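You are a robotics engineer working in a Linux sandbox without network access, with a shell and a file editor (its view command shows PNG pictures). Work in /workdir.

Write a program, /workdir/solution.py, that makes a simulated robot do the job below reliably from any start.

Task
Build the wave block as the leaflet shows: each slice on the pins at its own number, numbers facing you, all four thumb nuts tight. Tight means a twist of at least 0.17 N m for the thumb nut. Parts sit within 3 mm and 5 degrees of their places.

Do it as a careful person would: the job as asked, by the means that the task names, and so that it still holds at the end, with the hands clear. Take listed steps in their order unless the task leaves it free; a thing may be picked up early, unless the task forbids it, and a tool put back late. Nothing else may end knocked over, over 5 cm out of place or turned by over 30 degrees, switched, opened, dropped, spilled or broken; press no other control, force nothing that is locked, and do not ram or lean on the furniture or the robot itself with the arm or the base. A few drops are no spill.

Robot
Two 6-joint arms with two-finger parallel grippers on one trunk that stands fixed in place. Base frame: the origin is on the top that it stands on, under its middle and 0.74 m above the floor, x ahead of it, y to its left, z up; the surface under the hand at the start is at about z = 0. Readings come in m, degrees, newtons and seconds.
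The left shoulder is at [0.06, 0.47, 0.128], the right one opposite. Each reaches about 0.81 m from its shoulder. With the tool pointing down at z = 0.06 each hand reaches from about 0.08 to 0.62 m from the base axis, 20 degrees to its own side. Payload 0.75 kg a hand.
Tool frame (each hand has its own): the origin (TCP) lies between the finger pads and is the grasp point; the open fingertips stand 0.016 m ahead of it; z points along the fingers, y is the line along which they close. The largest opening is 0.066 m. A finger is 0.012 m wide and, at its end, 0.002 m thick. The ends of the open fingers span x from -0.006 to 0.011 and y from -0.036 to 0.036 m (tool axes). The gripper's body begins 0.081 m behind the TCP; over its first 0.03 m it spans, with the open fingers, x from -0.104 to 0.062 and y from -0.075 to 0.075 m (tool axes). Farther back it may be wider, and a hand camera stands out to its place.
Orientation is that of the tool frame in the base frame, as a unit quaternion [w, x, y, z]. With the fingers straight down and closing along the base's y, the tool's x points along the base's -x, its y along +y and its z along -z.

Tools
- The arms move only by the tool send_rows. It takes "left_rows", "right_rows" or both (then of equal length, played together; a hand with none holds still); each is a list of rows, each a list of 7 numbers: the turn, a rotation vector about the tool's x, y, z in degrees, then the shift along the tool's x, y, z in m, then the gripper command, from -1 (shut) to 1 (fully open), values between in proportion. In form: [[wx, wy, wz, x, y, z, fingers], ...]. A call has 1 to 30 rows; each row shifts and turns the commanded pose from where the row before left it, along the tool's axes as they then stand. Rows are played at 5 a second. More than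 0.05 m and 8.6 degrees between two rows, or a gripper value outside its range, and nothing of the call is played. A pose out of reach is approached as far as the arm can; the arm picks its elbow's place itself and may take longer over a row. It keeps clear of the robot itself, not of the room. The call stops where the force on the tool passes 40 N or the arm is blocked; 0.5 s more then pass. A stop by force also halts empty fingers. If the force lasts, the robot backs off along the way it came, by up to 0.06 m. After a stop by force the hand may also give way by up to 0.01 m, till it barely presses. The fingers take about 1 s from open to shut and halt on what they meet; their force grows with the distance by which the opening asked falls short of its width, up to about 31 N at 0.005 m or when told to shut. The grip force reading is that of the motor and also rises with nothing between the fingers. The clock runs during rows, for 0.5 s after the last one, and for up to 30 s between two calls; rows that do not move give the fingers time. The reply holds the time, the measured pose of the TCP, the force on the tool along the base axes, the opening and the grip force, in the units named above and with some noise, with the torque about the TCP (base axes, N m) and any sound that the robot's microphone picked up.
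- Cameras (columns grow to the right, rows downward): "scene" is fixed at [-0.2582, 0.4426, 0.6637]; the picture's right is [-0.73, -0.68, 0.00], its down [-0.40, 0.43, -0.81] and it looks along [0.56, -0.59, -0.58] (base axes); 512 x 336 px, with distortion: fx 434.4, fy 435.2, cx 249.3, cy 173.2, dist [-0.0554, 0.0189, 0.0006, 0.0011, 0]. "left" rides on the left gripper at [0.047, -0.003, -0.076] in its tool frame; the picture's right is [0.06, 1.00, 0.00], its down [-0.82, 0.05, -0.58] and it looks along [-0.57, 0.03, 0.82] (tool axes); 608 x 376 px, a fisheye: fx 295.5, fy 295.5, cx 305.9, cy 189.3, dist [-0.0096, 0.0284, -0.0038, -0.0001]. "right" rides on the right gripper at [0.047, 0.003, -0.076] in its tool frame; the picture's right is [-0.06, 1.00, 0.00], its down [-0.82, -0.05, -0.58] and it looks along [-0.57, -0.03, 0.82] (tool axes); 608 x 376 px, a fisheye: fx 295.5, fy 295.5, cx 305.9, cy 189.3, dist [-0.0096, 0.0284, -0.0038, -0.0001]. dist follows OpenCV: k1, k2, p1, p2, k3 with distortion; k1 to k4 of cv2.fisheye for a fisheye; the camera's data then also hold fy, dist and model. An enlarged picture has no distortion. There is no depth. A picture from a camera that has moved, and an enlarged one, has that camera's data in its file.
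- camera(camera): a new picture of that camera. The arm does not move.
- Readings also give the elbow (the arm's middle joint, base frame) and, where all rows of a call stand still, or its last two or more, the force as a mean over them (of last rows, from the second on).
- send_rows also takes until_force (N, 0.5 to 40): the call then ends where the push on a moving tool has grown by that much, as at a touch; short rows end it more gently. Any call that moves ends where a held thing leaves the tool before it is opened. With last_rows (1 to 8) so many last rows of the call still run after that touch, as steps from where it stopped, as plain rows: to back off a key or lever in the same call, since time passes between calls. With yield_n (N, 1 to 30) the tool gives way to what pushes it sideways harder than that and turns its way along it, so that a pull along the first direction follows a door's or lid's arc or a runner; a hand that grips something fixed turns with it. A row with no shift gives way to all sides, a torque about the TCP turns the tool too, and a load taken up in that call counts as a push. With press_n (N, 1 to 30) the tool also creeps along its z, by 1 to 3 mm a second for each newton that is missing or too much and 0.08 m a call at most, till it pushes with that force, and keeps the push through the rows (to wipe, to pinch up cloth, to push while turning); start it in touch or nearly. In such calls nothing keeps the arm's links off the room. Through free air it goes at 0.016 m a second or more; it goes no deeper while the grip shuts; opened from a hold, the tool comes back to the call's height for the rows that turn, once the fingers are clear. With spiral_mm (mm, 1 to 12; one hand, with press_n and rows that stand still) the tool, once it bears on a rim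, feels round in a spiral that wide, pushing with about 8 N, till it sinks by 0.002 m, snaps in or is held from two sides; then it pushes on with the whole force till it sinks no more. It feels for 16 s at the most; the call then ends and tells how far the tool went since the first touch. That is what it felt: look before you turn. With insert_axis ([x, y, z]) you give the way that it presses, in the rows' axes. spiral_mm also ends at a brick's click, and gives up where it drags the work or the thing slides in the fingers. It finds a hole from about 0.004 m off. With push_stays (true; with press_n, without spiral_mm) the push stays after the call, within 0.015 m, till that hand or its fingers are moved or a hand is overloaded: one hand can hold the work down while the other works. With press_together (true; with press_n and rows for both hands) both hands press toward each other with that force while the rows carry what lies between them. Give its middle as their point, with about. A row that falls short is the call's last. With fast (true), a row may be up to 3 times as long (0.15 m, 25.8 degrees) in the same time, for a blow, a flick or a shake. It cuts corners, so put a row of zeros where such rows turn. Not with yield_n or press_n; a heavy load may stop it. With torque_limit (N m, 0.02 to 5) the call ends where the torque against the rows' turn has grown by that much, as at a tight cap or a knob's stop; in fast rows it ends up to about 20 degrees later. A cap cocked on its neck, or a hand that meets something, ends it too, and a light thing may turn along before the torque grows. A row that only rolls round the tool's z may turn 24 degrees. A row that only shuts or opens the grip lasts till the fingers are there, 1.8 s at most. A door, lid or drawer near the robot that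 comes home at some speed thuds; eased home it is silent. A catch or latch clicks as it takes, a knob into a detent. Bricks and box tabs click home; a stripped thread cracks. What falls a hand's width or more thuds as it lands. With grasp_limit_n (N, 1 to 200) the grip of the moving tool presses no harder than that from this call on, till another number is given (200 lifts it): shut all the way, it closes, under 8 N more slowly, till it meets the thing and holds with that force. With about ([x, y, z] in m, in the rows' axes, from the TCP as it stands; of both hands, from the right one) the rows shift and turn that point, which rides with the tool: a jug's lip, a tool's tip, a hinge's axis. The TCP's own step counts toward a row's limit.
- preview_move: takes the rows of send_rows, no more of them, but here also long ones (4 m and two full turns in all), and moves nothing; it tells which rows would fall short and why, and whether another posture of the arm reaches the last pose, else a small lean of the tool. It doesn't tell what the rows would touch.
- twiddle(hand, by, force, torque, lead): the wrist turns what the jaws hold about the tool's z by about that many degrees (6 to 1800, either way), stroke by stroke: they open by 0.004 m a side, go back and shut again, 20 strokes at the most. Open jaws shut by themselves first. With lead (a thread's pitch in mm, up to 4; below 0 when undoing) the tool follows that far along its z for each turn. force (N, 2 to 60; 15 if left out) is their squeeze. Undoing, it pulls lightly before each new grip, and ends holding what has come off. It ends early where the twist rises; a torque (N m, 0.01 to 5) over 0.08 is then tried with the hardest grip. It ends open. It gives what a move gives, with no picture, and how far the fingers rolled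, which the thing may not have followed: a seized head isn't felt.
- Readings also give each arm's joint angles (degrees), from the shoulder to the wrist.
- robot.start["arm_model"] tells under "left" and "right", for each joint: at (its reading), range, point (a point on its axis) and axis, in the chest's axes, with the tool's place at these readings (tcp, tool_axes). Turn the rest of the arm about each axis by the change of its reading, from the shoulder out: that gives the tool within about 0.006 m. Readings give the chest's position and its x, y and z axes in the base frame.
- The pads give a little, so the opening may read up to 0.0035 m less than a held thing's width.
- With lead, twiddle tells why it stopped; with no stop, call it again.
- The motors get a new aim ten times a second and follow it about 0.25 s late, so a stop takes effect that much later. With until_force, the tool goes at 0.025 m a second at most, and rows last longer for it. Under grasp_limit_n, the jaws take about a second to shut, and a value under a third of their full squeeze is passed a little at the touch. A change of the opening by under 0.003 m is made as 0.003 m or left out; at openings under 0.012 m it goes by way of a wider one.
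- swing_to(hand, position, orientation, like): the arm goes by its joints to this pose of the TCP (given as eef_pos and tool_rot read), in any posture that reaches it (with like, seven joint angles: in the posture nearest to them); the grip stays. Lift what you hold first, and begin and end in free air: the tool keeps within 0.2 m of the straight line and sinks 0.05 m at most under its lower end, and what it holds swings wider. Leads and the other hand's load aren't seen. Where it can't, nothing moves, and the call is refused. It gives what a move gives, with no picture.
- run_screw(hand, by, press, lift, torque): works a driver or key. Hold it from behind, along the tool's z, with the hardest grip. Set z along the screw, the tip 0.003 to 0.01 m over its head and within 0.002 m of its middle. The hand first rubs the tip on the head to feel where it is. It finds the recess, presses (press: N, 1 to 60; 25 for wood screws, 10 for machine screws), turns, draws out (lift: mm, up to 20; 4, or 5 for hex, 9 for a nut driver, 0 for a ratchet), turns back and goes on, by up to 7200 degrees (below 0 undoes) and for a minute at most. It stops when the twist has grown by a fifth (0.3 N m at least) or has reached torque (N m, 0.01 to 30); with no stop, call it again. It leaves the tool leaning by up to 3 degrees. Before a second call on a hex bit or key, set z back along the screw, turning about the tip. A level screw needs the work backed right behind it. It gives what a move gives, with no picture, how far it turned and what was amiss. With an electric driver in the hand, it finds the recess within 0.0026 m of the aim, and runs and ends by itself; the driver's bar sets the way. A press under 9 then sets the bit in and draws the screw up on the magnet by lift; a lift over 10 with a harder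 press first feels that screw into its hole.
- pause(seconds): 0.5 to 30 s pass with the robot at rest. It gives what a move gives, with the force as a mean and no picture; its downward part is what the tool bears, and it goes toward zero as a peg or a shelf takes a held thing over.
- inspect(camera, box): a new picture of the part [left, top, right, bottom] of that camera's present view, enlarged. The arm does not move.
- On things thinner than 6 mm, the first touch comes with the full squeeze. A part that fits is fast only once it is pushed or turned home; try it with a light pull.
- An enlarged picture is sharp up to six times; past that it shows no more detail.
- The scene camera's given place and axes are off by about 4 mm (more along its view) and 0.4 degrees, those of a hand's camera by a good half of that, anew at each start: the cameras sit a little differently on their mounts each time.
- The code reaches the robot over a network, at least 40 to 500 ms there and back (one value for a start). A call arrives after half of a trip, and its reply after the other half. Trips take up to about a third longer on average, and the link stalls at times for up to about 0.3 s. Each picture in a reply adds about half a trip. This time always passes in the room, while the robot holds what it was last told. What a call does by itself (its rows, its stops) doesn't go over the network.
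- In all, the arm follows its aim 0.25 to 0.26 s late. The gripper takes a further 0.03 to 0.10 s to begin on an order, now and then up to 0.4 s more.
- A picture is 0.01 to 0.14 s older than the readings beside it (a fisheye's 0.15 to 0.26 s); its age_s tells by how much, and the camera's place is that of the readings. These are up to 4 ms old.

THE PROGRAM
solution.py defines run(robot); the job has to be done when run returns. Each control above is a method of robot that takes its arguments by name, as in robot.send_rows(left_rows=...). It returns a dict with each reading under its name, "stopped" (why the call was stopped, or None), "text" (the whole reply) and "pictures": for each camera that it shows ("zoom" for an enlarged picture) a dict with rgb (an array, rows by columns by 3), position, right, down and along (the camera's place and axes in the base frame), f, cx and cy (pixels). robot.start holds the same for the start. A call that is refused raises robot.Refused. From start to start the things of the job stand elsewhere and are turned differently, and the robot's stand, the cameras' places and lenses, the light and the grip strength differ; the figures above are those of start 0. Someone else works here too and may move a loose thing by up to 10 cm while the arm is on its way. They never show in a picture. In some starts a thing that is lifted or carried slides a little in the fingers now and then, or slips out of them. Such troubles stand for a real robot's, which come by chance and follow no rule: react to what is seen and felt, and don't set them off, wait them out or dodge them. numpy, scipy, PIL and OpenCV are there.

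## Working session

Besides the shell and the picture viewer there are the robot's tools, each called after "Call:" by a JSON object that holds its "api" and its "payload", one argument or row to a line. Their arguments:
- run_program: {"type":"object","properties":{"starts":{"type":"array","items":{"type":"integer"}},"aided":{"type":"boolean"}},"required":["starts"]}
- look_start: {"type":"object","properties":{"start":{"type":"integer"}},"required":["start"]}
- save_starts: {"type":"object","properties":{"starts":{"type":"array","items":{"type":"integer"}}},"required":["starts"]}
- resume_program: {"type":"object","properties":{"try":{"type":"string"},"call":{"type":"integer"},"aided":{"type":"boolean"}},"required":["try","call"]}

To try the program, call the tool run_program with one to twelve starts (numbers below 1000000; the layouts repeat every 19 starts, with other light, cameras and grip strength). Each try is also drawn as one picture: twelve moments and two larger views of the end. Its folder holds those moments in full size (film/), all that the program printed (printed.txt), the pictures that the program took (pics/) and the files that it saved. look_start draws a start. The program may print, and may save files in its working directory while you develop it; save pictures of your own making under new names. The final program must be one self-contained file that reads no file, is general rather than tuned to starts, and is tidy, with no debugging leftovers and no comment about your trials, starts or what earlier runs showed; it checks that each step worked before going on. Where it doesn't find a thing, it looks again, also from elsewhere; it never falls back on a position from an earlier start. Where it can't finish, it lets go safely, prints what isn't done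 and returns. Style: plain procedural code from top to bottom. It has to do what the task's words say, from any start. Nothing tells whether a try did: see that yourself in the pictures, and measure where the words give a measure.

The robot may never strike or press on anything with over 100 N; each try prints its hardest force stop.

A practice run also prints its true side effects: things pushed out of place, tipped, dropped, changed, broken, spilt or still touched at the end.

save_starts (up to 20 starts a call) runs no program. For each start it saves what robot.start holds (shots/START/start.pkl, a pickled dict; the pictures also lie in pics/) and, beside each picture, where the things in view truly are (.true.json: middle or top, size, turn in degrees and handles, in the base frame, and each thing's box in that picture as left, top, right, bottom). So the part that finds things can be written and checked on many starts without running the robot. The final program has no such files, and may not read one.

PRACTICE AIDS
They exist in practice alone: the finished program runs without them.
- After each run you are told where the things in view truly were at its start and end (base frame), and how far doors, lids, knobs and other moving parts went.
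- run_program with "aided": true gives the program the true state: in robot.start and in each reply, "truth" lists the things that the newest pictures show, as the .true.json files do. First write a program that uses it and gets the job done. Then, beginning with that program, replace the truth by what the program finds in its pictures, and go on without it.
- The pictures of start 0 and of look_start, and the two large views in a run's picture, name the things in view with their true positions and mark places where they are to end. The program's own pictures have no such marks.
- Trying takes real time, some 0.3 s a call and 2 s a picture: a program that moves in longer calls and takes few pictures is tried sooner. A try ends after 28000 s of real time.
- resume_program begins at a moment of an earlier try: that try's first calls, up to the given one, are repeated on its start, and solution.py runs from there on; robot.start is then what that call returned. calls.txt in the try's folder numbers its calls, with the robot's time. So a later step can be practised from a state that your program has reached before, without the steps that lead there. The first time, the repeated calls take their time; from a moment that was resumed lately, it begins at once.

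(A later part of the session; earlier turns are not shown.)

```bash
cd /workdir; cat src/75_handle.py src/80_nuts.py
```

```text
# ---------------------------------------------------------------- taking and setting down

def lookout(job, arm, tool):
    """A clear pose behind a grasp from which the camera sees what the fingers will meet, or None."""
    skin, bodies = hand_skin(job, FULL_GAP), bodies_of(resting(job))
    for back in (0.03, 0.0, 0.06):
        for height in np.arange(max(0.04 - back, 0.0), 0.2, 0.01):
            path = way_up(arm, tool, tool[2, 3] - back * tool[2, 2] + height, back)
            if path and clearances(job, [tool_at(arm, path[-1])], skin, bodies)[0][0] > TRAVEL_ROOM + 0.001:
                return tool_at(arm, path[-1])
    return None


def refit(job, view, part):
    """Fit a loose part anew; returns how well the view bears it out, or None if it shows too little of it."""
    blockers = bodies_of(job["parts"] + job["fixtures"], part)
    guess = levelled(part["pose"])
    whole = len(visible_edges(dict(view, clear=np.ones_like(view["clear"])), part["shape"], guess, ())[0])
    fit = fit_pose([view], part["shape"], guess, spread((4, 4, 1), (0.2, 0.2, 3)), blockers, (9, 6, 4, 2.5, 1.5, 1.5))
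    note('  refit', name_of(part), (fit['pose'][:3,3]-guess[:3,3])*1000, yaw_of(inverse(guess)@fit['pose']), fit['support'], fit['count'], whole)
    if fit["count"] < max(25, (0.2 if part["kind"] == "bar" else 0.35) * whole):
        return None
    if fit["support"] > SEEN:
        part["pose"] = fit["pose"]
    return fit["support"]


def is_misread(job, view, part):
    """Whether this view shows another number on a slice, or shows it the other way round."""
    scores = number_scores(job, view, part["pose"], bodies_of(resting(job), part))
    note('  number', part['number'], scores[part['number'] - 1, 0], 'best', int(scores.argmax()) // 2 + 1, int(scores.argmax()) % 2, np.sort(scores.ravel())[-2:])
    return scores.max() > max(0.6, scores[part["number"] - 1, 0] + 0.15)


def observe(job, hand, focus):
    """Look at a part and the loose ones around it; returns whether it is there as it was thought to be."""
    view = look(job, hand)
    clear_clutter(job, [view])
    for part in loose_parts(job):
        if part is not focus and apart(part["pose"], focus["pose"])[0] < 0.12:
            support = refit(job, view, part)
            part["doubtful"] |= support is not None and support < 0.6 * GONE
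    support = refit(job, view, focus)
    focus["doubtful"] = support is None or support <= SEEN
    if focus["number"] and not focus["doubtful"] and is_misread(job, view, focus):
        focus["doubtful"] = focus["misread"] = True
    return not focus["doubtful"]


def reach_for(job, part, grasps, slack):
    """Bring the open fingers round a part, looking on the way; returns its pose as each hand sees it, or None."""
    arms, seen = job["arms"], {}
    for hand, grasp in grasps.items():
        arms[hand]["grip"] = grip_for(opening_for(grasp, slack) + 0.02)
        above = lookout(job, arms[hand], part["pose"] @ grasp["pose"])
        if above is None or travel(job, hand, above) or not observe(job, hand, part):
            return None
        seen[hand] = part["pose"]
    for hand, grasp in grasps.items():
        arms[hand]["grip"], part["pose"] = grip_for(opening_for(grasp, slack)), seen[hand]
        if travel(job, hand, seen[hand] @ grasp["pose"], careful=True):
            return None
        support = refit(job, look(job, hand), part)
        part["doubtful"] = support is not None and support < GONE
        if part["doubtful"] or apart(seen[hand] @ grasp["pose"], part["pose"] @ grasp["pose"])[0] > 0.008:
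            return None
        seen[hand] = part["pose"]
    settle(job, {hand: seen[hand] @ grasp["pose"] for hand, grasp in grasps.items()}, 0.0015, 0.7, 3)
    return seen


def is_holding(arm):
    return arm["grasp"]["width"] - 0.006 < arm["gap"] < arm["grasp"]["width"] + 0.002


def pick(job, part, grasps, slack):
    """Take the part with each hand that has a grasp; returns whether all of them hold it."""
    if len(grasps) == 1:
        make_way_for(job, *grasps)
    seen = reach_for(job, part, grasps, slack)
    if not seen:
        return False
    set_gap(job, grasps, 0.0)
    for hand, grasp in grasps.items():
        slip = step_of(inverse(job["arms"][hand]["pose"]) @ seen[hand] @ grasp["pose"])
        job["arms"][hand].update(held=part, grasp=grasp, hold=pose_of(slip * [1, 0, 1, 0, 1, 0]) @ inverse(grasp["pose"]))
        note('gripped', name_of(part), hand, job['arms'][hand]['gap']*1000, grasp['width']*1000, slip/spread(1,1))
    if not all(is_holding(job["arms"][hand]) for hand in grasps):
        let_go(job, grasps, slack)
        part["doubtful"] = True
    return not part["doubtful"]


def let_go(job, hands, slack):
    for hand in hands:
        job["arms"][hand]["held"] = None
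        gap = opening_for(job["arms"][hand]["grasp"], slack)
    set_gap(job, hands, gap)


def held_pose(arm):
    return arm["pose"] @ arm["hold"]


def check_hold(job, hand, view):
    """Fit the held part in a view of its hand, as it may have slid between the pads; returns whether it was seen."""
    arm = job["arms"][hand]
    pads = carry(inverse(arm["hold"]), PAD)
    shape, closing = shape_about(arm["held"]["shape"], pads), np.abs(arm["hold"][1, :3])
    sigma, blockers = spread(3.0 - 1.5 * closing, 0.7 + 2.3 * closing), bodies_of(resting(job))
    slides = [(0, 0, 0)] + [(x, z, angle) for z in (0, 0.007) for x in (0, -0.005, 0.005) for angle in (0, -7, 7)][1:]
    best = {"support": 0.0}
    for x, z, angle in slides:
        slid = frame(PAD + [x, 0, z], turn("y", angle)) @ frame(-PAD) @ arm["hold"] @ frame(pads)
        fit = fit_pose([view], shape, view["tool"] @ slid, sigma, blockers, (10, 8, 6, 4, 2.5, 1.5, 1.5))
        if fit["support"] > best["support"] + 0.04:
            best = fit
        if best["support"] > 0.6:
            break
    note('  hold', *([step_of(inverse(view['tool'] @ arm['hold'] @ frame(pads)) @ best['pose'])/spread(1,1), best['support'], best['count'], (x, z, angle)] if 'pose' in best else ['unseen']))
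    if best["support"] < SEEN:
        return False
    arm["hold"] = inverse(view["tool"]) @ best["pose"] @ frame(-pads)
    arm["held"]["pose"] = held_pose(arm)
    return True


def carry_to(job, hands, goal, careful):
    """Take what one hand or both hold to a pose, over whatever is in the way; returns why not, or None."""
    arms = [job["arms"][hand] for hand in hands]
    if len(arms) == 1:
        return travel(job, arms[0]["hand"], goal @ inverse(arms[0]["hold"]), careful)
    start = blend(held_pose(arms[0]), held_pose(arms[1]), 0.5)
    way = bar_way(job, arms[0]["held"], start, goal, bodies_of(resting(job)))
    paths = {arm["hand"]: [joints_for(arm, pose @ inverse(start) @ arm["pose"], -3.0) for pose in way or ()] for arm in arms}
    if not way or any(joints is None for path in paths.values() for joints in path):
        return "no clear way"
    return play(job, paths, still=1)


def lead(job, goals, height, pace=0.006, **options):
    """Take what the hands hold straight to this height over its goal as each hand knows it."""
    return glide(job, {hand: raised(goal, height) @ inverse(job["arms"][hand]["hold"]) for hand, goal in goals.items()},
                 pace, **options)


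def height_over(arm, goal):
    """How high the held part is over its goal, at the place where this hand grips it."""
    return arm["pose"][2, 3] - (goal @ inverse(arm["hold"]))[2, 3]


def put_down(job, hands, spot):
    """Set what the hands hold on the table; returns whether it got there."""
    part, goals = job["arms"][hands[0]]["held"], dict.fromkeys(hands, spot)
    if carry_to(job, hands, raised(spot, 0.018), False):
        return False
    for hand in hands:
        check_hold(job, hand, look(job, hand))
    if lead(job, goals, 0.007, still=1) or lead(job, goals, -0.002, 0.004, free=False):
        return False
    note('put', name_of(part), (part['pose'][:3,3]-spot[:3,3])*1000, job['arms'][hands[0]]['force'])
    let_go(job, hands, PICK_SLACK)
    part["pose"] = levelled(part["pose"])
    return True


def slide(job, hands, spot):
    """Slide what the hands hold over the table to a spot; returns whether it got there."""
    part = job["arms"][hands[0]]["held"]
    stop = lead(job, dict.fromkeys(hands, spot), 0.0, 0.005, free=False)
    let_go(job, hands, TIGHT_SLACK)
    part["pose"] = levelled(part["pose"])
    return not stop


# ---------------------------------------------------------------- seating

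def work_shape(job):
    """The plate with the slices, spacers and bars that sit on it, as one shape."""
    shape = dict(job["shapes"]["plate"])
    for part in job["parts"]:
        if part["place"] is not None and part["kind"] != "nut":
            own, place = part["shape"], part["place"]
            shape["points"] = np.vstack([shape["points"], carry(place, own["points"][::2])])
            shape["tangents"] = np.vstack([shape["tangents"], own["tangents"][::2] @ place[:3, :3].T])
            shape["solids"] = shape["solids"] + [solid_of(carry(place, solid["corners"])) for solid in own["solids"]]
    return shape


def local_plate(job, view):
    """The plate's pose as this view shows it, which takes out the arm's errors at this place."""
    blockers = bodies_of([part for part in job["parts"] if part["place"] is None or part["kind"] == "nut"])
    fit = fit_pose([view], work_shape(job), job["plate"], spread((3, 3, 1.5), 0.3), blockers, (8, 6, 4, 2.5, 1.5, 1.5))
    note('  plate', step_of(inverse(job['plate'])@fit['pose'])/spread(1,1), fit['support'], fit['count'])
    return fit["pose"] if fit["support"] > 0.4 else job["plate"]


def meet_pins(job, hands, place):
    """Sight the held part and its place, and lower it till it bears on its pins or has entered them.

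    Returns the pose at which it will sit as each hand sees it, or None if the hands were stopped.
    """
    goals, entry = {}, ENTRY[job["arms"][hands[0]]["held"]["kind"]]
    for hand in hands:
        view = look(job, hand)
        check_hold(job, hand, view)
        goals[hand] = local_plate(job, view) @ place
    for height in (0.007, 0.003):
        if lead(job, goals, entry + height, still=1):
            return None
        note('  off', *[step_of(inverse(goals[h] @ inverse(job['arms'][h]['hold']) @ frame(PAD)) @ job['arms'][h]['pose'] @ frame(PAD))/spread(1,1) for h in hands])
    stop = lead(job, goals, entry - 0.0055, 0.003, free=False)
    note('  enter', *[(1000 * (height_over(job['arms'][h], goals[h]) - entry), *job['arms'][h]['force']) for h in hands])
    return None if stop else goals


def feel_down(job, hand, force, width):
    """Press down and feel round in a spiral this wide (m) till what the hand holds sinks onto its pins."""
    arm = job["arms"][hand]
    reply = job["robot"].send_rows(**{hand + "_rows": [[0.0] * 6 + [arm["grip"]]] * 3}, press_n=force,
                                   spiral_mm=1000 * width, insert_axis=[float(value) for value in -arm["aim"][2, :3]])
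    note('  spiral', reply['t'], reply['text'][reply['text'].find('tool went'):][:75].replace('\n',' '))
    take_readings(job, reply)
    lose_aim(arm)


def lower_onto(job, hands, place):
    """Lower the held slice, spacer or bar onto its pins or studs; returns whether it is seen to be down."""
    arms, goals = [job["arms"][hand] for hand in hands], meet_pins(job, hands, place)
    if not goals:
        return False
    entered = ENTRY[arms[0]["held"]["kind"]] - 0.0025
    for arm in arms:
        if height_over(arm, goals[arm["hand"]]) > entered:
            feel_down(job, arm["hand"], *((8, 0.004) if len(arms) == 1 else (6, 0.003)))
    if not all(height_over(arm, goals[arm["hand"]]) < entered and is_holding(arm) for arm in arms):
        return False
    below = {arm["hand"]: raised(held_pose(arm), -height_over(arm, goals[arm["hand"]])) for arm in arms}
    lead(job, below, -0.003, 0.005, free=False)
    note('  down', *[(1000 * height_over(job['arms'][h], goals[h]), *job['arms'][h]['force']) for h in hands])
    for hand in hands:
        check_hold(job, hand, look(job, hand))
    return all(height_over(arm, goals[arm["hand"]]) < 0.005 and is_holding(arm) for arm in arms)


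def lift_off(job, hands, place):
    """Raise the held part straight off its pins for another go; returns whether the hands still have it."""
    arms = [job["arms"][hand] for hand in hands]
    if not all(is_holding(arm) for arm in arms):
        return False
    height = (job["plate"] @ place)[2, 3] + ENTRY[arms[0]["held"]["kind"]] + 0.012
    stop = lead(job, {arm["hand"]: raised(held_pose(arm), -held_pose(arm)[2, 3]) for arm in arms}, height, still=1)
    return not stop and all(is_holding(arm) and held_pose(arm)[2, 3] > height - 0.007 for arm in arms)


def is_seated(job, view, part):
    """Whether the view shows the part all the way down on its place; None if it shows too little of it."""
    goal = local_plate(job, view) @ part["place"]
    fit = fit_pose([view], part["shape"], goal, spread(2, 2), bodies_of(job["parts"] + job["fixtures"], part))
    note('  seated', name_of(part), step_of(inverse(goal) @ fit['pose'])/spread(1,1), fit['support'], fit['count'])
    shift, angle = apart(goal, fit["pose"])
    return None if fit["count"] < 20 else fit["support"] > 0.4 and shift < 0.0025 and angle < 4


def seat(job, hands, place):
    """Put the held slice, spacer or bar on its place in the plate's frame; returns whether it sits there."""
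    part = job["arms"][hands[0]]["held"]
    if carry_to(job, hands, over_seat(job, part, job["plate"] @ place), True):
        return False
    for _ in range(4):
        if lower_onto(job, hands, place):
            break
        if not lift_off(job, hands, place):
            return False
    else:
        return False
    let_go(job, hands, SEAT_SLACK)
    part["pose"], part["place"] = job["plate"] @ place, place
    for hand in hands:
        rise(job, hand, 0.06)
    part["doubtful"] = not all([is_seated(job, look(job, hand), part) for hand in hands])
    return True


# ---------------------------------------------------------------- the thumb nuts

def start_thread(job, hand, place, stroke, feel):
    """Set the held nut on its stud and give it a first turn; returns its seat's middle if a pull shows that it holds."""
    arm, goals = job["arms"][hand], meet_pins(job, [hand], place)
    if not goals:
        return None
    if feel or height_over(arm, goals[hand]) > ENTRY["nut"] + 0.0002:
        feel_down(job, hand, 6, 0.003)
        lead(job, {hand: held_pose(arm)}, -0.001, 0.003, free=False)
    before = held_pose(arm)
    if height_over(arm, goals[hand]) > ENTRY["nut"] + 0.003 or roll(job, hand, stroke, 0.0, 12) or not is_holding(arm):
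        return None
    after = held_pose(arm)
    lead(job, {hand: after}, 0.007, 0.004, free=False)
    risen = held_pose(arm)[2, 3] - after[2, 3]
    note('  pulled', risen*1000, (after[:3,3]-before[:3,3])*1000, (after[:3,3]-goals[hand][:3,3])*1000, arm['force'], arm['gap'])
    if risen > 0.002 and check_hold(job, hand, look(job, hand)):
        risen = height_over(arm, goals[hand]) - ENTRY["nut"] + 0.002
    return np.append((before + after)[:2, 3] / 2, goals[hand][2, 3]) if risen <= 0.002 and is_holding(arm) else None


def find_on_stud(job, hand, nut, place):
    """Look whether a nut that has left the fingers sits on its stud; returns its seat's middle if so."""
    job["arms"][hand]["held"] = None
    set_gap(job, [hand], NUT_GAP)
    rise(job, hand, 0.03)
    view = look(job, hand)
    goal = local_plate(job, view) @ place
    fit = fit_pose([view], nut["shape"], raised(goal, 0.005), spread((1, 1, 3), 1), bodies_of(resting(job), nut))
    shift = fit["pose"][:3, 3] - goal[:3, 3]
    note('  on stud', shift*1000, fit['support'], fit['count'])
    return goal[:3, 3] if fit["support"] > 0.55 and np.linalg.norm(shift[:2]) < 0.002 else None


def wind_back(job, hand, tool):
    """Open the fingers and bring them back to the start of the stroke, centred on the nut; returns whether they are."""
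    arm = job["arms"][hand]
    joints = joints_for(arm, tool, -5.0)
    roll(job, hand, joints[5] - arm["joints"][5], NUT_GAP, 24)
    if apart(arm["pose"], tool)[0] > 0.003 or not arm["aim known"]:
        settle(job, {hand: tool}, 0.0015, 1.0, 3)
        play(job, {hand: [joints, joints]})
    elif apart(arm["pose"], tool)[0] > 0.0016:
        play(job, {hand: [joints, joints]})
    note('  back', (arm['pose'][:3,3]-tool[:3,3])*1000, arm['joints'][5]-joints[5])
    return apart(arm["pose"], tool)[0] < 0.005


def try_twist(job, hand):
    """Grip the nut and turn it on in small steps till it is firm or the pads slip; returns the twist that it bore."""
    arm, twists, borne = job["arms"][hand], [0.0, 0.0], 0.0
    for _ in range(13):
        if roll(job, hand, 4, 0.0, 4) or not is_holding(arm):
            break
        twists.append(arm["torque"][2])
        borne = max(borne, min(twists[-3:]), FIRM * (min(twists[-2:]) > FIRM))
        note('   twist', arm['joints'][5], arm['torque'], arm['force'], arm['gap']*1000, arm['pose'][:3,3]*1000)
        if borne >= FIRM or borne > TIGHT and twists[-1] < borne - 0.08:
            break
    return borne


def tighten(job, nut, snug):
    """Turn a nut on its thread, stroke by stroke, till it is tight, and take the hand off it."""
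    hand, tool, stroke = nut["turning"]
    arm, misses, nut["tight"] = job["arms"][hand], 0, False
    for _ in range(3600 // stroke):
        if not wind_back(job, hand, tool):
            misses += 1
        elif snug:
            twist = try_twist(job, hand)
            nut["tight"], snug = twist > TIGHT, twist > SNUG
        else:
            snug = bool(roll(job, hand, stroke, 0.0, 12, torque_limit=SNUG))
            note('  stroke', arm['joints'][5], arm['gap']*1000, (arm['pose'][:3,3]-tool[:3,3])*1000, arm['torque'][2])
        misses += arm["gap"] < 2 * NUT_RADIUS - 0.006
        if nut["tight"] or misses >= 3:
            break
    roll(job, hand, -2, NUT_GAP, 24)
    rise(job, hand, 0.06)
    nut["doubtful"] = not is_seated(job, look(job, hand), nut)
    checkpoint(job, 'tightened')


def screw_on(job, hand, place):
    """Put the held nut on its stud and tighten it; returns whether it has taken its thread."""
    arm = job["arms"][hand]
    nut, middle = arm["held"], None
    _, tool, stroke = plan_strokes(job, arm, job["plate"] @ place, bodies_of(resting(job)))
    if not stroke:
        return False
    place = frame(place[:3, 3], turn("z", yaw_of(inverse(job["plate"]) @ tool @ arm["hold"])))
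    note('nut', hand, 'stroke', stroke, joints_for(arm, tool))
    for attempt in range(3):
        if carry_to(job, [hand], over_seat(job, nut, job["plate"] @ place), True):
            return False
        middle = start_thread(job, hand, place, stroke, attempt > 0)
        if middle is not None or not lift_off(job, [hand], place):
            break
    if middle is None and not is_holding(arm):
        middle = find_on_stud(job, hand, nut, place)
    if middle is None:
        return False
    arm["held"] = None
    nut.update(pose=job["plate"] @ place, place=place, turning=(hand, frame(middle + [0, 0, NUT_TOOL_HEIGHT], tool[:3, :3]), stroke))
    checkpoint(job, 'threaded')
    tighten(job, nut, False)
    return True


def go_over(job, nut):
    """Come back to a nut that is on its stud and try it once more, as its neighbours may have eased it."""
    hand, tool, stroke = nut["turning"]
    arm, middle = job["arms"][hand], tool @ frame(rotation=turn("z", stroke / 2))
    make_way_for(job, hand)
    arm["grip"] = grip_for(NUT_GAP + 0.004)
    if travel(job, hand, raised(middle, NUT_HEIGHT + 0.004), careful=True):
        return
    settle(job, {hand: raised(middle, NUT_HEIGHT + 0.004)}, 0.0015, 1.0, 3)
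    if not glide(job, {hand: middle}, 0.006, still=1):
        tighten(job, nut, True)
```

```bash
cd /workdir; cat src/85_recover.py src/89_job.py; cat devlog.py dev.py x9.py x7.py ev.sh
```

```text
# ---------------------------------------------------------------- looking again

def look_around(job, point):
    """Views of a place on the table from several sides, by the nearer hand."""
    arm = min(job["arms"].values(), key=lambda arm: np.linalg.norm(arm["shoulder"][:2] - point[:2]))
    ahead = math.degrees(math.atan2(*(point[:2] - arm["shoulder"][:2])[::-1]))
    arm["grip"], views = 1.0, []
    make_way_for(job, arm["hand"])
    for yaw, leans in ((-80, (5, 15, -10)), (0, (25, 15)), (0, (-15, -25, 0)), (80, (5, 15, -10))):
        for lean in leans:
            goal = viewpoint((*point[:2], 0), ahead + yaw, lean, 0.29)
            if joints_for(arm, goal) is not None and not travel(job, arm["hand"], goal):
                views.append(look(job, arm["hand"]))
                break
    return views


def search_again(job, point):
    """Look at the table around a point: check the parts that were there, and find the ones that are missing."""
    views = look_around(job, point)
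    for part in loose_parts(job):
        if np.linalg.norm(part["pose"][:2, 3] - point[:2]) < 0.15:
            others = [other for other in job["parts"] if other is not part and not other["doubtful"]]
            blockers = bodies_of(others + job["fixtures"])
            pose, support, fits = fit_in_views(views, part["shape"], levelled(part["pose"]), blockers,
                                               spread((3, 3, 0.8), (0.2, 0.2, 3)))
            note('  again', name_of(part), support, len(fits), (pose[:3,3]-part['pose'][:3,3])*1000)
            if support > 0.55 and not part["misread"]:
                part["pose"], part["doubtful"] = pose, False
            elif part["doubtful"] or len(fits) > 1 and support < GONE:
                job["parts"] = [other for other in job["parts"] if other is not part]
    found = search(job, masked(job, views, bodies_of(job["parts"])), (point[0] - 0.3, point[0] + 0.3, point[1] - 0.3, point[1] + 0.3), job["parts"])
    note('search_again', point[:2], len(views), [(name_of(p), p['pose'][:2,3].round(3).tolist(), round(p['support'],2)) for p in found])
    job["parts"] += found
    clear_clutter(job, views)
    checkpoint(job, 'again')


def find_missing(job, kinds):
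    """Look closely at unexplained things, and then all over the table, till no part of these kinds is missing."""
    _, _, sizes, middles = cv2.connectedComponentsWithStats(np.uint8(job["standing"] > 0))
    patches = [middle[::-1] * CLUTTER_CELL + (WORK_AREA[0], WORK_AREA[2])
               for size, middle in zip(sizes[1:, cv2.CC_STAT_AREA], middles[1:]) if size < 600]
    patches = sorted(patches, key=lambda point: np.linalg.norm(point - job["plate"][:2, 3]))[:6]
    note('missing', {k: lacking(job['parts'], k) for k in kinds}, np.array(patches))
    for point in patches + [np.array([x, y]) for x in (0.42, 0.18) for y in (-0.44, -0.22, 0.0, 0.2)]:
        if not any(lacking(job["parts"], kind) for kind in kinds):
            return
        search_again(job, point)


def clear_doubts(job):
    """Look again at each loose part that wasn't where it was thought to be."""
    for part in loose_parts(job):
        if part["doubtful"] and any(part is other for other in job["parts"]):
            search_again(job, part["pose"][:2, 3])


# ---------------------------------------------------------------- the job

def new_job(robot):
    arms = {hand: new_arm(robot.start, hand) for hand in HANDS}
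    palm = [box(*limits) for limits in HAND_BOXES]
    job = {"robot": robot, "arms": arms, "shapes": kit_shapes(), "room": room_bodies(arms),
           "finger skin": skin_of(finger_solids(0.0)[2:], 0.007), "palm skin": skin_of(palm, 0.018),
           "plate": None, "parts": [], "fixtures": [], "views": [], "clutter": np.zeros((2, 2), np.float32)}
    take_readings(job, robot.start)
    for hand, arm in arms.items():
        arm["aim"] = aim_for(arm, arm["joints"])
        mount_camera(arm, robot.start["pictures"][hand])
    return job


def survey(job):
    """Look over the table with both hands, learn the arms' errors from the plate and find the parts."""
    for hand in ("right", "left"):
        make_way_for(job, hand)
        for x, y, yaw, lean in SURVEY[hand]:
            if not travel(job, hand, viewpoint((x, y, 0), yaw, lean, 0.31)):
                job["views"].append(look(job, hand))
                sight_plate(job, job["views"][-1])
    for view in job["views"]:
        place_view(job["arms"][view["hand"]], view)
    for hand in HANDS:
        learn_table_tone(job, hand)
    leaflet = find_leaflet(job, job["views"])
    job["fixtures"] = [new_part(job, "plate", job["plate"])] + ([leaflet] if leaflet else [])
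    job["parts"] = search(job, job["views"], WORK_AREA, [])
    map_clutter(job, job["views"])
    note('found', {k: KIT[k]-lacking(job['parts'],k) for k in KIT})
    checkpoint(job, 'survey')


def give_back(job, plan, origin):
    """After a move has failed, set the part back on the table, or note that it has left the fingers."""
    part, hands = plan["part"], list(plan["grasps"])
    arms = [job["arms"][hand] for hand in hands]
    note('FAILED', name_of(part), [(arm['gap'], arm['pose'][:3,3].round(3).tolist()) for arm in arms])
    checkpoint(job, 'failed')
    for _ in range(3):
        set_gap(job, hands, 0.0)
        if not all(is_holding(arm) for arm in arms):
            break
        if put_down(job, hands, origin):
            return
    note('LOST', name_of(part), part['pose'][:3,3], [look(job, h) and 0 for h in hands], job['robot'].camera(camera='scene') and 0)
    let_go(job, hands, PICK_SLACK)
    part["pose"], part["doubtful"] = levelled(part["pose"]), True


def carry_out(job, plan):
    """Make a planned move; returns whether it worked."""
    part, hands = plan["part"], list(plan["grasps"])
    if not pick(job, part, plan["grasps"], plan["slack"]):
        note('NOT PICKED', name_of(part), part['doubtful'])
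        blame(job, plan, part["pose"])
        return False
    origin, place = levelled(part["pose"]), inverse(job["plate"]) @ plan["goal"]
    if plan["way"] == "slide":
        return slide(job, hands, plan["goal"])
    if plan["way"] == "table":
        done = put_down(job, hands, plan["goal"])
    else:
        done = screw_on(job, hands[0], place) if part["kind"] == "nut" else seat(job, hands, place)
    if not done:
        blame(job, plan, plan["goal"])
        give_back(job, plan, origin)
    return done


def blame(job, plan, pose):
    """Note that the plan's grasps have failed on the part at this pose, so that others are preferred from now on."""
    for hand, grasp in plan["grasps"].items():
        job["arms"][hand]["failures"].append(solve_joints(job["arms"][hand], pose @ grasp["pose"]))


def install(job, kind, index):
    """Fill a place on the plate with a part of its kind; returns whether that was done."""
    for _ in range(12):
        clear_doubts(job)
        if not parts_for(job, kind, index):
            find_missing(job, [kind])
        plan = plan_next(job, kind, index)
        if plan is None:
            return False
        if carry_out(job, plan) and plan["way"] == "seat":
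            checkpoint(job, '%s%d' % (kind, index))
            return True
    return False


def build(job):
    """Follow the leaflet; returns the steps that are left undone."""
    steps = [(kind, index) for kind, count in KIT.items() for index in range(count)]
    survey(job)
    find_missing(job, KIT)
    while steps and install(job, *steps[0]):
        steps.pop(0)
    nuts = [part for part in job["parts"] if part["kind"] == "nut" and part["place"] is not None]
    for nut in nuts:
        go_over(job, nut)
    return ([f"{kind} {index + 1} is not on" for kind, index in steps]
            + ["a nut is not tight" for nut in nuts if not nut["tight"]]
            + [f"{name_of(part)} was not seen seated" for part in job["parts"] if part["place"] is not None and part["doubtful"]])


def run(robot):
    job = new_job(robot)
    undone = build(job)
    for hand, arm in job["arms"].items():
        travel(job, hand, home_of(arm))
    print("Not done: " + "; ".join(undone) + "." if undone else "The wave block is built and its four nuts are tight.")

# ======== development wrapper (not part of the final program)
import pickle as _pickle, time as _time, traceback as _tb
_LOG = []; _NOTES = []
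def note(*a):
    s = ' '.join(np.array2string(np.asarray(x), precision=2, suppress_small=True, max_line_width=200) if isinstance(x, (np.ndarray, tuple)) else ('%.2f' % x if isinstance(x, float) else str(x)) for x in a)
    _NOTES.append('[%d] %s' % (len(_LOG), s))
    if globals().get('ECHO'): print(_NOTES[-1])
    else: open('notes.txt', 'a').write(_NOTES[-1] + '\n')
def _strip(r):
    e = dict(r); e['pictures'] = {c: {a: b for a, b in p.items() if a != 'rgb'} for c, p in r['pictures'].items()}; e['text'] = r.get('text', '')[-600:]
    return e
class _Spy:
    def __init__(s, robot): s._r = robot; s.start = robot.start; s.Refused = robot.Refused
    def __getattr__(s, name):
        def f(**k):
            try: r = getattr(s._r, name)(**k)
            except s.Refused as e:
                _LOG.append({'call': name, 'args': k, 'refused': str(e)}); note('REFUSED', name, str(e)[:200]); raise
            _LOG.append({'call': name, 'args': k, 'reply': _strip(r), 'real': _time.time(), 'cpu': _time.process_time()})
            if r.get('stopped'): note('stopped:', str(r['stopped'])[:150])
            return r
        return f
def checkpoint(job, name):
    note('checkpoint', name)
    if not globals().get('ECHO'): _pickle.dump({k: v for k, v in job.items() if k not in ('robot', 'views')}, open('job_%s_%d.pkl' % (name, len(_LOG)), 'wb'))
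_run = run
def run(robot):
    t0 = _time.time()
    try: _run(_Spy(robot))
    except Exception: print(_tb.format_exc()[-900:]); note(_tb.format_exc())
    finally:
        _pickle.dump({'log': _LOG, 'start': _strip(robot.start)}, open('log.pkl', 'wb'))
        print('calls', len(_LOG), 'real', int(_time.time() - t0), 'cpu', int(_time.process_time()))
def load_job(robot, path):
    job = _pickle.load(open(path, 'rb')); job['robot'] = robot; job['views'] = []; take_readings(job, robot.start); return job
# exec this: loads src + replay robot
import sys, glob, pickle, json, time, build
from mont import mont
for _f in sorted(glob.glob('/workdir/src/*.py')): exec(compile(open(_f).read(), _f, 'exec'))
if 'run' not in globals(): run = None
ECHO = True
exec(open('/workdir/devlog.py').read())
np.set_printoptions(precision=2, suppress=True, linewidth=200)
class End(BaseException): pass
class Replay:
    class Refused(Exception): pass
    def __init__(s, d, upto=None):
        L = pickle.load(open(d + '/log.pkl', 'rb')); s.log = L['log'][:upto]; s.start = L['start']; s.i = 0; s.d = d
        files = sorted(glob.glob(d + '/pics/*.png'), key=lambda f: int(f.split('/')[-1].split('_')[0]))
        for c, p in s.start['pictures'].items():
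            g = [f for f in files if f.endswith('_%s.png' % c)]
            if g: p['rgb'] = cv2.imread(g[0])[..., ::-1]
        files = [f for f in files if '/000_' not in f]; n = sum(len(e['reply']['pictures']) for e in L['log'] if 'reply' in e); files = files[len(files) - n:]; k = 0
        for e in L['log']:
            if 'reply' in e and e['reply']['pictures']: e['file'] = files[k]; k += 1
    def get(s, i):
        e = s.log[i]; r = dict(e['reply']); r['pictures'] = {c: dict(p, rgb=cv2.imread(e['file'])[..., ::-1]) for c, p in r['pictures'].items()}; return r
    def __getattr__(s, name):
        def f(**k):
            if s.i >= len(s.log): raise End('end of log')
            e = s.log[s.i]
            if e['call'] != name: raise End('diverged at %d: %s vs logged %s' % (s.i, name, e['call']))
            s.i += 1; _LOG.append(0)
            if 'refused' in e: raise s.Refused(e['refused'])
            return s.get(s.i - 1)
        return f
def bgr(v): return np.ascontiguousarray(v['image'].clip(0, 255).astype(np.uint8)[..., ::-1])
def draw(v, items, scale=1, blockers=(), mask=False):
    im = bgr(v)
    if mask: im[v['clear'] == 0, 2] = np.minimum(im[v['clear'] == 0, 2].astype(int) + 50, 255)
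    im = cv2.resize(im, None, fx=scale, fy=scale, interpolation=cv2.INTER_CUBIC)
    for shape, pose in items:
        for u in visible_edges(v, shape, pose, blockers)[1]: cv2.circle(im, tuple(int(round(a * 16)) for a in (u + 0.5) * scale - 0.5), 12, (0, 255, 0), -1, cv2.LINE_AA, 4)
    return im
def truth_of(s):
    """true slice poses by number, spacers, bars for layout s"""
    out={}
    for f in glob.glob(f'/workdir/shots/{s%19}/pics/*.true.json'):
        for t in json.load(open(f))['things']: out[(t['name'],*t['centre'])]=t
    return list(out.values())
def true_slices(s):
    T=[t for t in json.load(open(glob.glob(f'/workdir/shots/{s%19}/pics/*scene*.true.json')[0]))['things'] if t['name']=='contour slice']
    return {i+1:upright(*t['centre'][:2],0,t['yaw']) for i,t in enumerate(T)} if len(T)==12 else None

def state_at(d, pkl, upto):
    """job from a checkpoint with the readings of call `upto` (1-based) and that call's view"""
    R=Replay(d); job=pickle.load(open(pkl,'rb')); job['robot']=R; job['views']=[]
    for i in range(upto-1,-1,-1):
        if 't' in R.log[i].get('reply',{}) and 'left_eef_pos' in R.log[i]['reply']: take_readings(job,R.log[i]['reply']); break
    e=R.log[upto-1]; h=e['args'].get('camera')
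    return job,(mask_fingers(hand_view(job['arms'][h],list(R.get(upto-1)['pictures'].values())[0])) if h else None)
_find_missing=find_missing
def find_missing(job, kinds):
    if len(kinds)>1: _find_missing(job,kinds)
def build(job):
    steps = [(kind, index) for kind, count in KIT.items() for index in range(count)]
    survey(job)
    find_missing(job, KIT)
    left=[s for s in steps if not install(job,*s)]
    nuts = [part for part in job["parts"] if part["kind"] == "nut" and part["place"] is not None]
    for nut in nuts:
        go_over(job, nut)
    return ([f"{kind} {index + 1} is not on" for kind, index in left]
            + ["a nut is not tight" for nut in nuts if not nut["tight"]]
            + [f"{name_of(part)} was not seen seated" for part in job["parts"] if part["place"] is not None and part["doubtful"]])
def run(robot):
    job=load_job(robot,'/workdir/runs/010_start0/job_bar1_463.pkl')
    for a in job['arms'].values(): a['failures']=[]; lose_aim(a)
    for p in job['parts']: p['misread']=False
    job['room']=room_bodies(job['arms'])
    for index in range(4):
        if not install(job,'nut',index): note('GAVE UP'); break
    for nut in job['parts']:
        if nut['kind']=='nut' and nut['place'] is not None: go_over(job,nut); note('tight',nut['tight'])
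    for hand, arm in job["arms"].items():
        travel(job, hand, home_of(arm))
#!/bin/bash
for d in "$@"; do echo "== $d $(grep -c gripped $d/notes.txt) grips, $(grep -c spiral $d/notes.txt) spirals"; grep "left the tool\|LOST\|FAILED\|NOT PICKED\|no route\|short\|search_again\|missing\|force on\|blocked\|REFUSED\|Error\|found\|cost inf\|slide" $d/notes.txt | sed 's/; the commanded.*//; s/(the readings.*//; s/out of reach, approached as far as the arm can//' | cut -c1-${W:-150} | head -${N:-14}; done
```

```bash
cd /workdir; for s in 98 103 105 109 111; do echo "=== $s"; grep -n "plan a bar\|gripped a bar\|other arm\|NOT PICKED\|FAILED\|stopped\|slide\|no route\|checkpoint bar\|checkpoint spacer1\|LOST" runs/019_start$s/notes.txt | cut -d: -f2- | awk '/checkpoint spacer1/{f=1} f' | cut -c1-230 | head -24; done
```

```text
=== 98
[388] checkpoint spacer1
[388] plan a bar [ 0.35 -0.13] cost 11.48 table [ 0.16 -0.02] [('right', 12, 14)]
[395] gripped a bar right 13.60 14.00 [ 0.89 -0.52  0.53 -0.02  0.34  0.1 ]
[400] plan a bar [ 0.16 -0.02] cost 5.19 seat [ 0.24 -0.15] [('left', 0, 14), ('right', 0, 14)]
[401] short left hand out of reach, approached as far as the arm can: row 16 (row 16: the arm would meet the other arm; short by 0.02 m and 5.0 degrees) right_eef_pos: [0.1598, -0.0049, 0.0211] right_tool_rot: [-
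[401] NOT PICKED a bar False
[401] plan a bar [ 0.16 -0.02] cost 6.71 seat [ 0.24 -0.15] [('left', -12, 14), ('right', -12, 14)]
[402] short left hand out of reach, approached as far as the arm can: row 1 (row 1: the arm would meet the other arm; short by 0.025 m and 5.0 degrees) right_eef_pos: [0.1597, -0.0054, 0.0203] right_tool_rot: [-0
[402] NOT PICKED a bar False
[402] plan a bar [ 0.16 -0.02] cost 9.38 seat [ 0.24 -0.15] [('left', 12, 14), ('right', 0, 14)]
[403] short left hand out of reach, approached as far as the arm can: row 1 (row 1: the arm would meet the other arm; short by 0.035 m and 6.0 degrees) right_eef_pos: [0.1593, -0.0056, 0.0195] right_tool_rot: [-0
[403] NOT PICKED a bar False
[403] plan a bar [ 0.16 -0.02] cost 9.78 table [0.16 0.02] [('right', 12, 14)]
[410] gripped a bar right 13.60 14.00 [-0.14  0.99 -0.19 -0.22  0.12  0.18]
[415] plan a bar [0.16 0.02] cost 5.12 seat [ 0.24 -0.15] [('left', 0, 14), ('right', 0, 14)]
[416] short left hand out of reach, approached as far as the arm can: row 13 (row 13: the arm would meet the other arm; short by 0.029 m and 6.0 degrees) right_eef_pos: [0.1578, 0.0344, 0.0194] right_tool_rot: [-
[416] NOT PICKED a bar False
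[416] plan a bar [0.16 0.02] cost 6.51 seat [ 0.24 -0.15] [('left', -12, 14), ('right', -12, 14)]
[417] short left hand out of reach, approached as far as the arm can: row 1 (row 1: the arm would meet the other arm; short by 0.019 m and 6.0 degrees) right_eef_pos: [0.1576, 0.034, 0.0187] right_tool_rot: [-0.0
[417] NOT PICKED a bar False
[417] plan a bar [0.16 0.02] cost 9.27 seat [ 0.24 -0.15] [('left', 12, 14), ('right', 0, 14)]
[418] short left hand out of reach, approached as far as the arm can: row 1 (row 1: the arm would meet the other arm; short by 0.043 m and 8.0 degrees) right_eef_pos: [0.1572, 0.0337, 0.018] right_tool_rot: [-0.0
[418] NOT PICKED a bar False
[418] plan a bar [0.16 0.02] cost 9.64 table [ 0.16 -0.02] [('left', 12, 14)]
=== 103
[373] checkpoint spacer1
[373] plan a bar [ 0.13 -0.15] cost 10.48 table [ 0.14 -0.08] [('right', -12, 14)]
[381] gripped a bar right 13.50 14.00 [-0.3  -0.66  0.27  0.13  0.24  0.16]
[386] plan a bar [ 0.14 -0.08] cost 5.56 seat [ 0.24 -0.15] [('left', -12, 14), ('right', 0, 14)]
[389] stopped: stopped in row 7 (right hand): the arm was blocked (hand on the other arm); the commanded pose is now the measured one
[389] NOT PICKED a bar False
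[389] plan a bar [ 0.14 -0.08] cost 8.54 seat [ 0.24 -0.15] [('left', -25, 14), ('right', -12, 14)]
[406] gripped a bar left 13.80 14.00 [-0.78  0.63 -0.08 -0.23 -0.2  -0.28]
[406] gripped a bar right 13.80 14.00 [ 0.08 -0.14  0.37 -0.11 -0.19 -0.21]
[420] checkpoint bar0
[420] plan a bar [ 0.37 -0.12] cost 5.81 seat [ 0.3  -0.15] [('left', 0, 14), ('right', 0, 14)]
[432] gripped a bar left 13.80 14.00 [-1.13  0.79 -0.48 -0.2  -0.11  0.16]
[432] gripped a bar right 13.80 14.00 [ 0.15  0.1  -1.13  0.28  0.1   0.02]
[446] checkpoint bar1
[497] stopped: stopped in row 5 (left hand): the torque grew by the amount asked; the commanded pose is now the measured one
[547] stopped: stopped in row 3 (right hand): it sank and bears again, or is held from two sides; the commanded pose is now the measured one
[653] stopped: stopped in row 4 (right hand): the torque grew by the amount asked; the commanded pose is now the measured one
[723] stopped: stopped in row 5 (left hand): the torque grew by the amount asked; the commanded pose is now the measured one
[780] stopped: stopped in row 3 (right hand): the force on the tool passed its limit at 40 N (the readings are from after the stop); the commanded pose is now the me
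[896] stopped: stopped in row 5 (right hand): the torque grew by the amount asked; the commanded pose is now the measured one
=== 105
[382] checkpoint spacer1
[382] plan a bar [ 0.35 -0.17] cost 11.43 table [ 0.16 -0.08] [('right', 0, 14)]
[390] gripped a bar right 13.50 14.00 [ 0.73 -0.41  0.47 -0.05 -0.02 -0.04]
[395] plan a bar [ 0.16 -0.08] cost 5.14 seat [ 0.24 -0.14] [('left', 0, 14), ('right', 0, 14)]
[396] short left hand out of reach, approached as far as the arm can: row 19 (row 19: the arm would meet the other arm; short by 0.014 m and 0.0 degrees) right_eef_pos: [0.168, -0.0791, 0.0179] right_tool_rot: [-
[396] NOT PICKED a bar False
[396] plan a bar [ 0.16 -0.08] cost 6.32 seat [ 0.24 -0.14] [('left', -12, 14), ('right', -12, 14)]
[399] stopped: stopped in row 8 (right hand): the arm was blocked (hand on the other arm); the commanded pose is now the measured one
[399] NOT PICKED a bar False
[399] plan a bar [ 0.16 -0.08] cost 9.43 seat [ 0.24 -0.14] [('left', 12, 14), ('right', 0, 14)]
[400] short left hand out of reach, approached as far as the arm can: row 2 (row 2: the arm would meet the other arm; short by 0.008 m and 5.0 degrees) right_eef_pos: [0.1678, -0.0968, 0.0892] right_tool_rot: [-0
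[400] NOT PICKED a bar False
[400] plan a bar [ 0.16 -0.08] cost 10.01 table [ 0.12 -0.12] [('right', 0, 14)]
[407] gripped a bar right 13.50 14.00 [-1.38 -0.26 -0.54  0.1  -0.01 -0.1 ]
[412] plan a bar [ 0.12 -0.12] cost 5.49 seat [ 0.24 -0.14] [('left', 0, 14), ('right', 0, 14)]
[413] short left hand out of reach, approached as far as the arm can: row 21 (row 21: the arm would meet the other arm; short by 0.026 m and 0.0 degrees) right_eef_pos: [0.1272, -0.1218, 0.0174] right_tool_rot: [
[413] NOT PICKED a bar False
[413] plan a bar [ 0.12 -0.12] cost 7.84 seat [ 0.24 -0.14] [('left', -12, 14), ('right', -12, 14)]
[416] stopped: stopped in row 10 (right hand): the force on the tool passed its limit at 40 N (the readings are from after the stop); the commanded pose is now the m
[416] NOT PICKED a bar False
[416] plan a bar [ 0.12 -0.12] cost 9.71 seat [ 0.24 -0.14] [('left', 12, 14), ('right', 0, 14)]
[417] short left hand out of reach, approached as far as the arm can: row 2 (row 2: the arm would meet the other arm; short by 0.009 m and 6.0 degrees) right_eef_pos: [0.1128, -0.1502, 0.0876] right_tool_rot: [-0
[417] NOT PICKED a bar False
[417] plan a bar [ 0.12 -0.12] cost 10.17 table [ 0.16 -0.02] [('right', 12, 14)]
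=== 109
[421] checkpoint spacer1
[421] plan a bar [ 0.35 -0.15] cost 11.05 table [ 0.16 -0.04] [('right', 0, 14)]
[429] gripped a bar right 13.70 14.00 [ 1.05 -1.48 -0.7   0.32  0.09  0.17]
[434] plan a bar [ 0.16 -0.04] cost 5.18 seat [ 0.25 -0.15] [('left', 0, 14), ('right', 0, 14)]
[435] short left hand out of reach, approached as far as the arm can: row 18 (row 18: the arm would meet the other arm; short by 0.019 m and 0.0 degrees) right_eef_pos: [0.1617, -0.0399, 0.0238] right_tool_rot: [
[435] NOT PICKED a bar False
[435] plan a bar [ 0.16 -0.04] cost 6.40 seat [ 0.25 -0.15] [('left', -12, 14), ('right', -12, 14)]
[438] stopped: stopped in row 7 (right hand): the arm was blocked (hand on the other arm); the commanded pose is now the measured one
[438] NOT PICKED a bar False
[438] plan a bar [ 0.16 -0.04] cost 8.85 table [0.16 0.04] [('right', 0, 14)]
[447] gripped a bar right 13.70 14.00 [-0.33  0.67  1.32 -0.09  0.04 -0.09]
[452] plan a bar [0.16 0.04] cost 5.18 seat [ 0.25 -0.15] [('left', 0, 14), ('right', 0, 14)]
[453] short left hand out of reach, approached as far as the arm can: row 18 (row 18: the arm would meet the other arm; short by 0.019 m and 0.0 degrees) right_eef_pos: [0.1638, 0.036, 0.0242] right_tool_rot: [-0
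[453] NOT PICKED a bar False
[453] plan a bar [0.16 0.04] cost 6.43 seat [ 0.25 -0.15] [('left', -12, 14), ('right', -12, 14)]
[456] stopped: stopped in row 7 (right hand): the force on the tool passed its limit at 40 N (the readings are from after the stop) (hand on the other arm); the comm
[456] NOT PICKED a bar False
[456] plan a bar [0.16 0.04] cost 9.30 table [ 0.16 -0.08] [('right', 0, 14)]
[466] gripped a bar right 13.70 14.00 [ 0.37 -0.17  1.83  0.09 -0.25 -0.02]
[471] plan a bar [ 0.16 -0.08] cost 5.19 seat [ 0.25 -0.15] [('left', 0, 14), ('right', 0, 14)]
[472] short left hand out of reach, approached as far as the arm can: row 19 (row 19: the arm would meet the other arm; short by 0.013 m and 0.0 degrees) right_eef_pos: [0.1626, -0.0809, 0.024] right_tool_rot: [-
[472] NOT PICKED a bar False
[472] plan a bar [ 0.16 -0.08] cost 6.42 seat [ 0.25 -0.15] [('left', -12, 14), ('right', -12, 14)]
[475] stopped: stopped in row 8 (right hand): the arm was blocked (hand on the other arm); the commanded pose is now the measured one
=== 111
[404] checkpoint spacer1
[404] plan a bar [ 0.35 -0.17] cost 13.18 table [ 0.12 -0.12] [('right', 0, 14)]
[410] gripped a bar right 13.40 14.00 [-1.76  0.07 -2.16  0.04 -0.03  0.11]
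[415] plan a bar [ 0.12 -0.12] cost 5.84 seat [ 0.25 -0.15] [('left', 0, 14), ('right', 0, 14)]
[416] short left hand out of reach, approached as far as the arm can: row 20 (row 20: the arm would meet the other arm; short by 0.007 m and 0.0 degrees) right_eef_pos: [0.1199, -0.1196, 0.0171] right_tool_rot: [
[416] NOT PICKED a bar False
[416] plan a bar [ 0.12 -0.12] cost 7.99 seat [ 0.25 -0.15] [('left', -12, 14), ('right', -12, 14)]
[419] stopped: stopped in row 10 (right hand): the force on the tool passed its limit at 40 N (the readings are from after the stop); the commanded pose is now the m
[419] NOT PICKED a bar False
[419] plan a bar [ 0.12 -0.12] cost 11.03 table [0.36 0.  ] [('right', 0, 14)]
[426] gripped a bar right 13.40 14.00 [-0.38  0.35 -0.74 -0.19  0.07 -0.05]
[431] plan a bar [ 0.36 -0.  ] cost 5.55 seat [ 0.25 -0.15] [('left', 0, 14), ('right', 0, 14)]
[432] short left hand out of reach, approached as far as the arm can: row 14 (row 14: the arm would meet the other arm; short by 0.006 m and 1.0 degrees) right_eef_pos: [0.3599, -0.0015, 0.0175] right_tool_rot: [
[432] NOT PICKED a bar False
[432] plan a bar [ 0.36 -0.  ] cost 6.92 seat [ 0.25 -0.15] [('left', -12, 14), ('right', -12, 14)]
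[435] stopped: stopped in row 7 (right hand): the force on the tool passed its limit at 40 N (the readings are from after the stop) (hand on the other arm); the comm
[435] NOT PICKED a bar False
[435] plan a bar [ 0.36 -0.  ] cost 9.68 seat [ 0.25 -0.15] [('left', 12, 14), ('right', 0, 14)]
[436] short left hand out of reach, approached as far as the arm can: row 2 (row 2: the arm would meet the other arm; short by 0.007 m and 5.0 degrees) right_eef_pos: [0.3584, -0.0134, 0.0843] right_tool_rot: [0.
[436] NOT PICKED a bar False
[436] plan a bar [ 0.36 -0.  ] cost 11.31 seat [ 0.25 -0.15] [('left', -25, 14), ('right', -12, 14)]
[449] gripped a bar left 13.60 14.00 [ 0.2   0.36 -0.04 -0.11  0.09  0.19]
[449] gripped a bar right 13.70 14.00 [-1.05  1.16 -0.32 -0.12 -0.03 -0.16]
[466] FAILED a bar [(0.0139, [0.234, 0.008, 0.087]), (0.0139, [0.237, -0.297, 0.086])]
```

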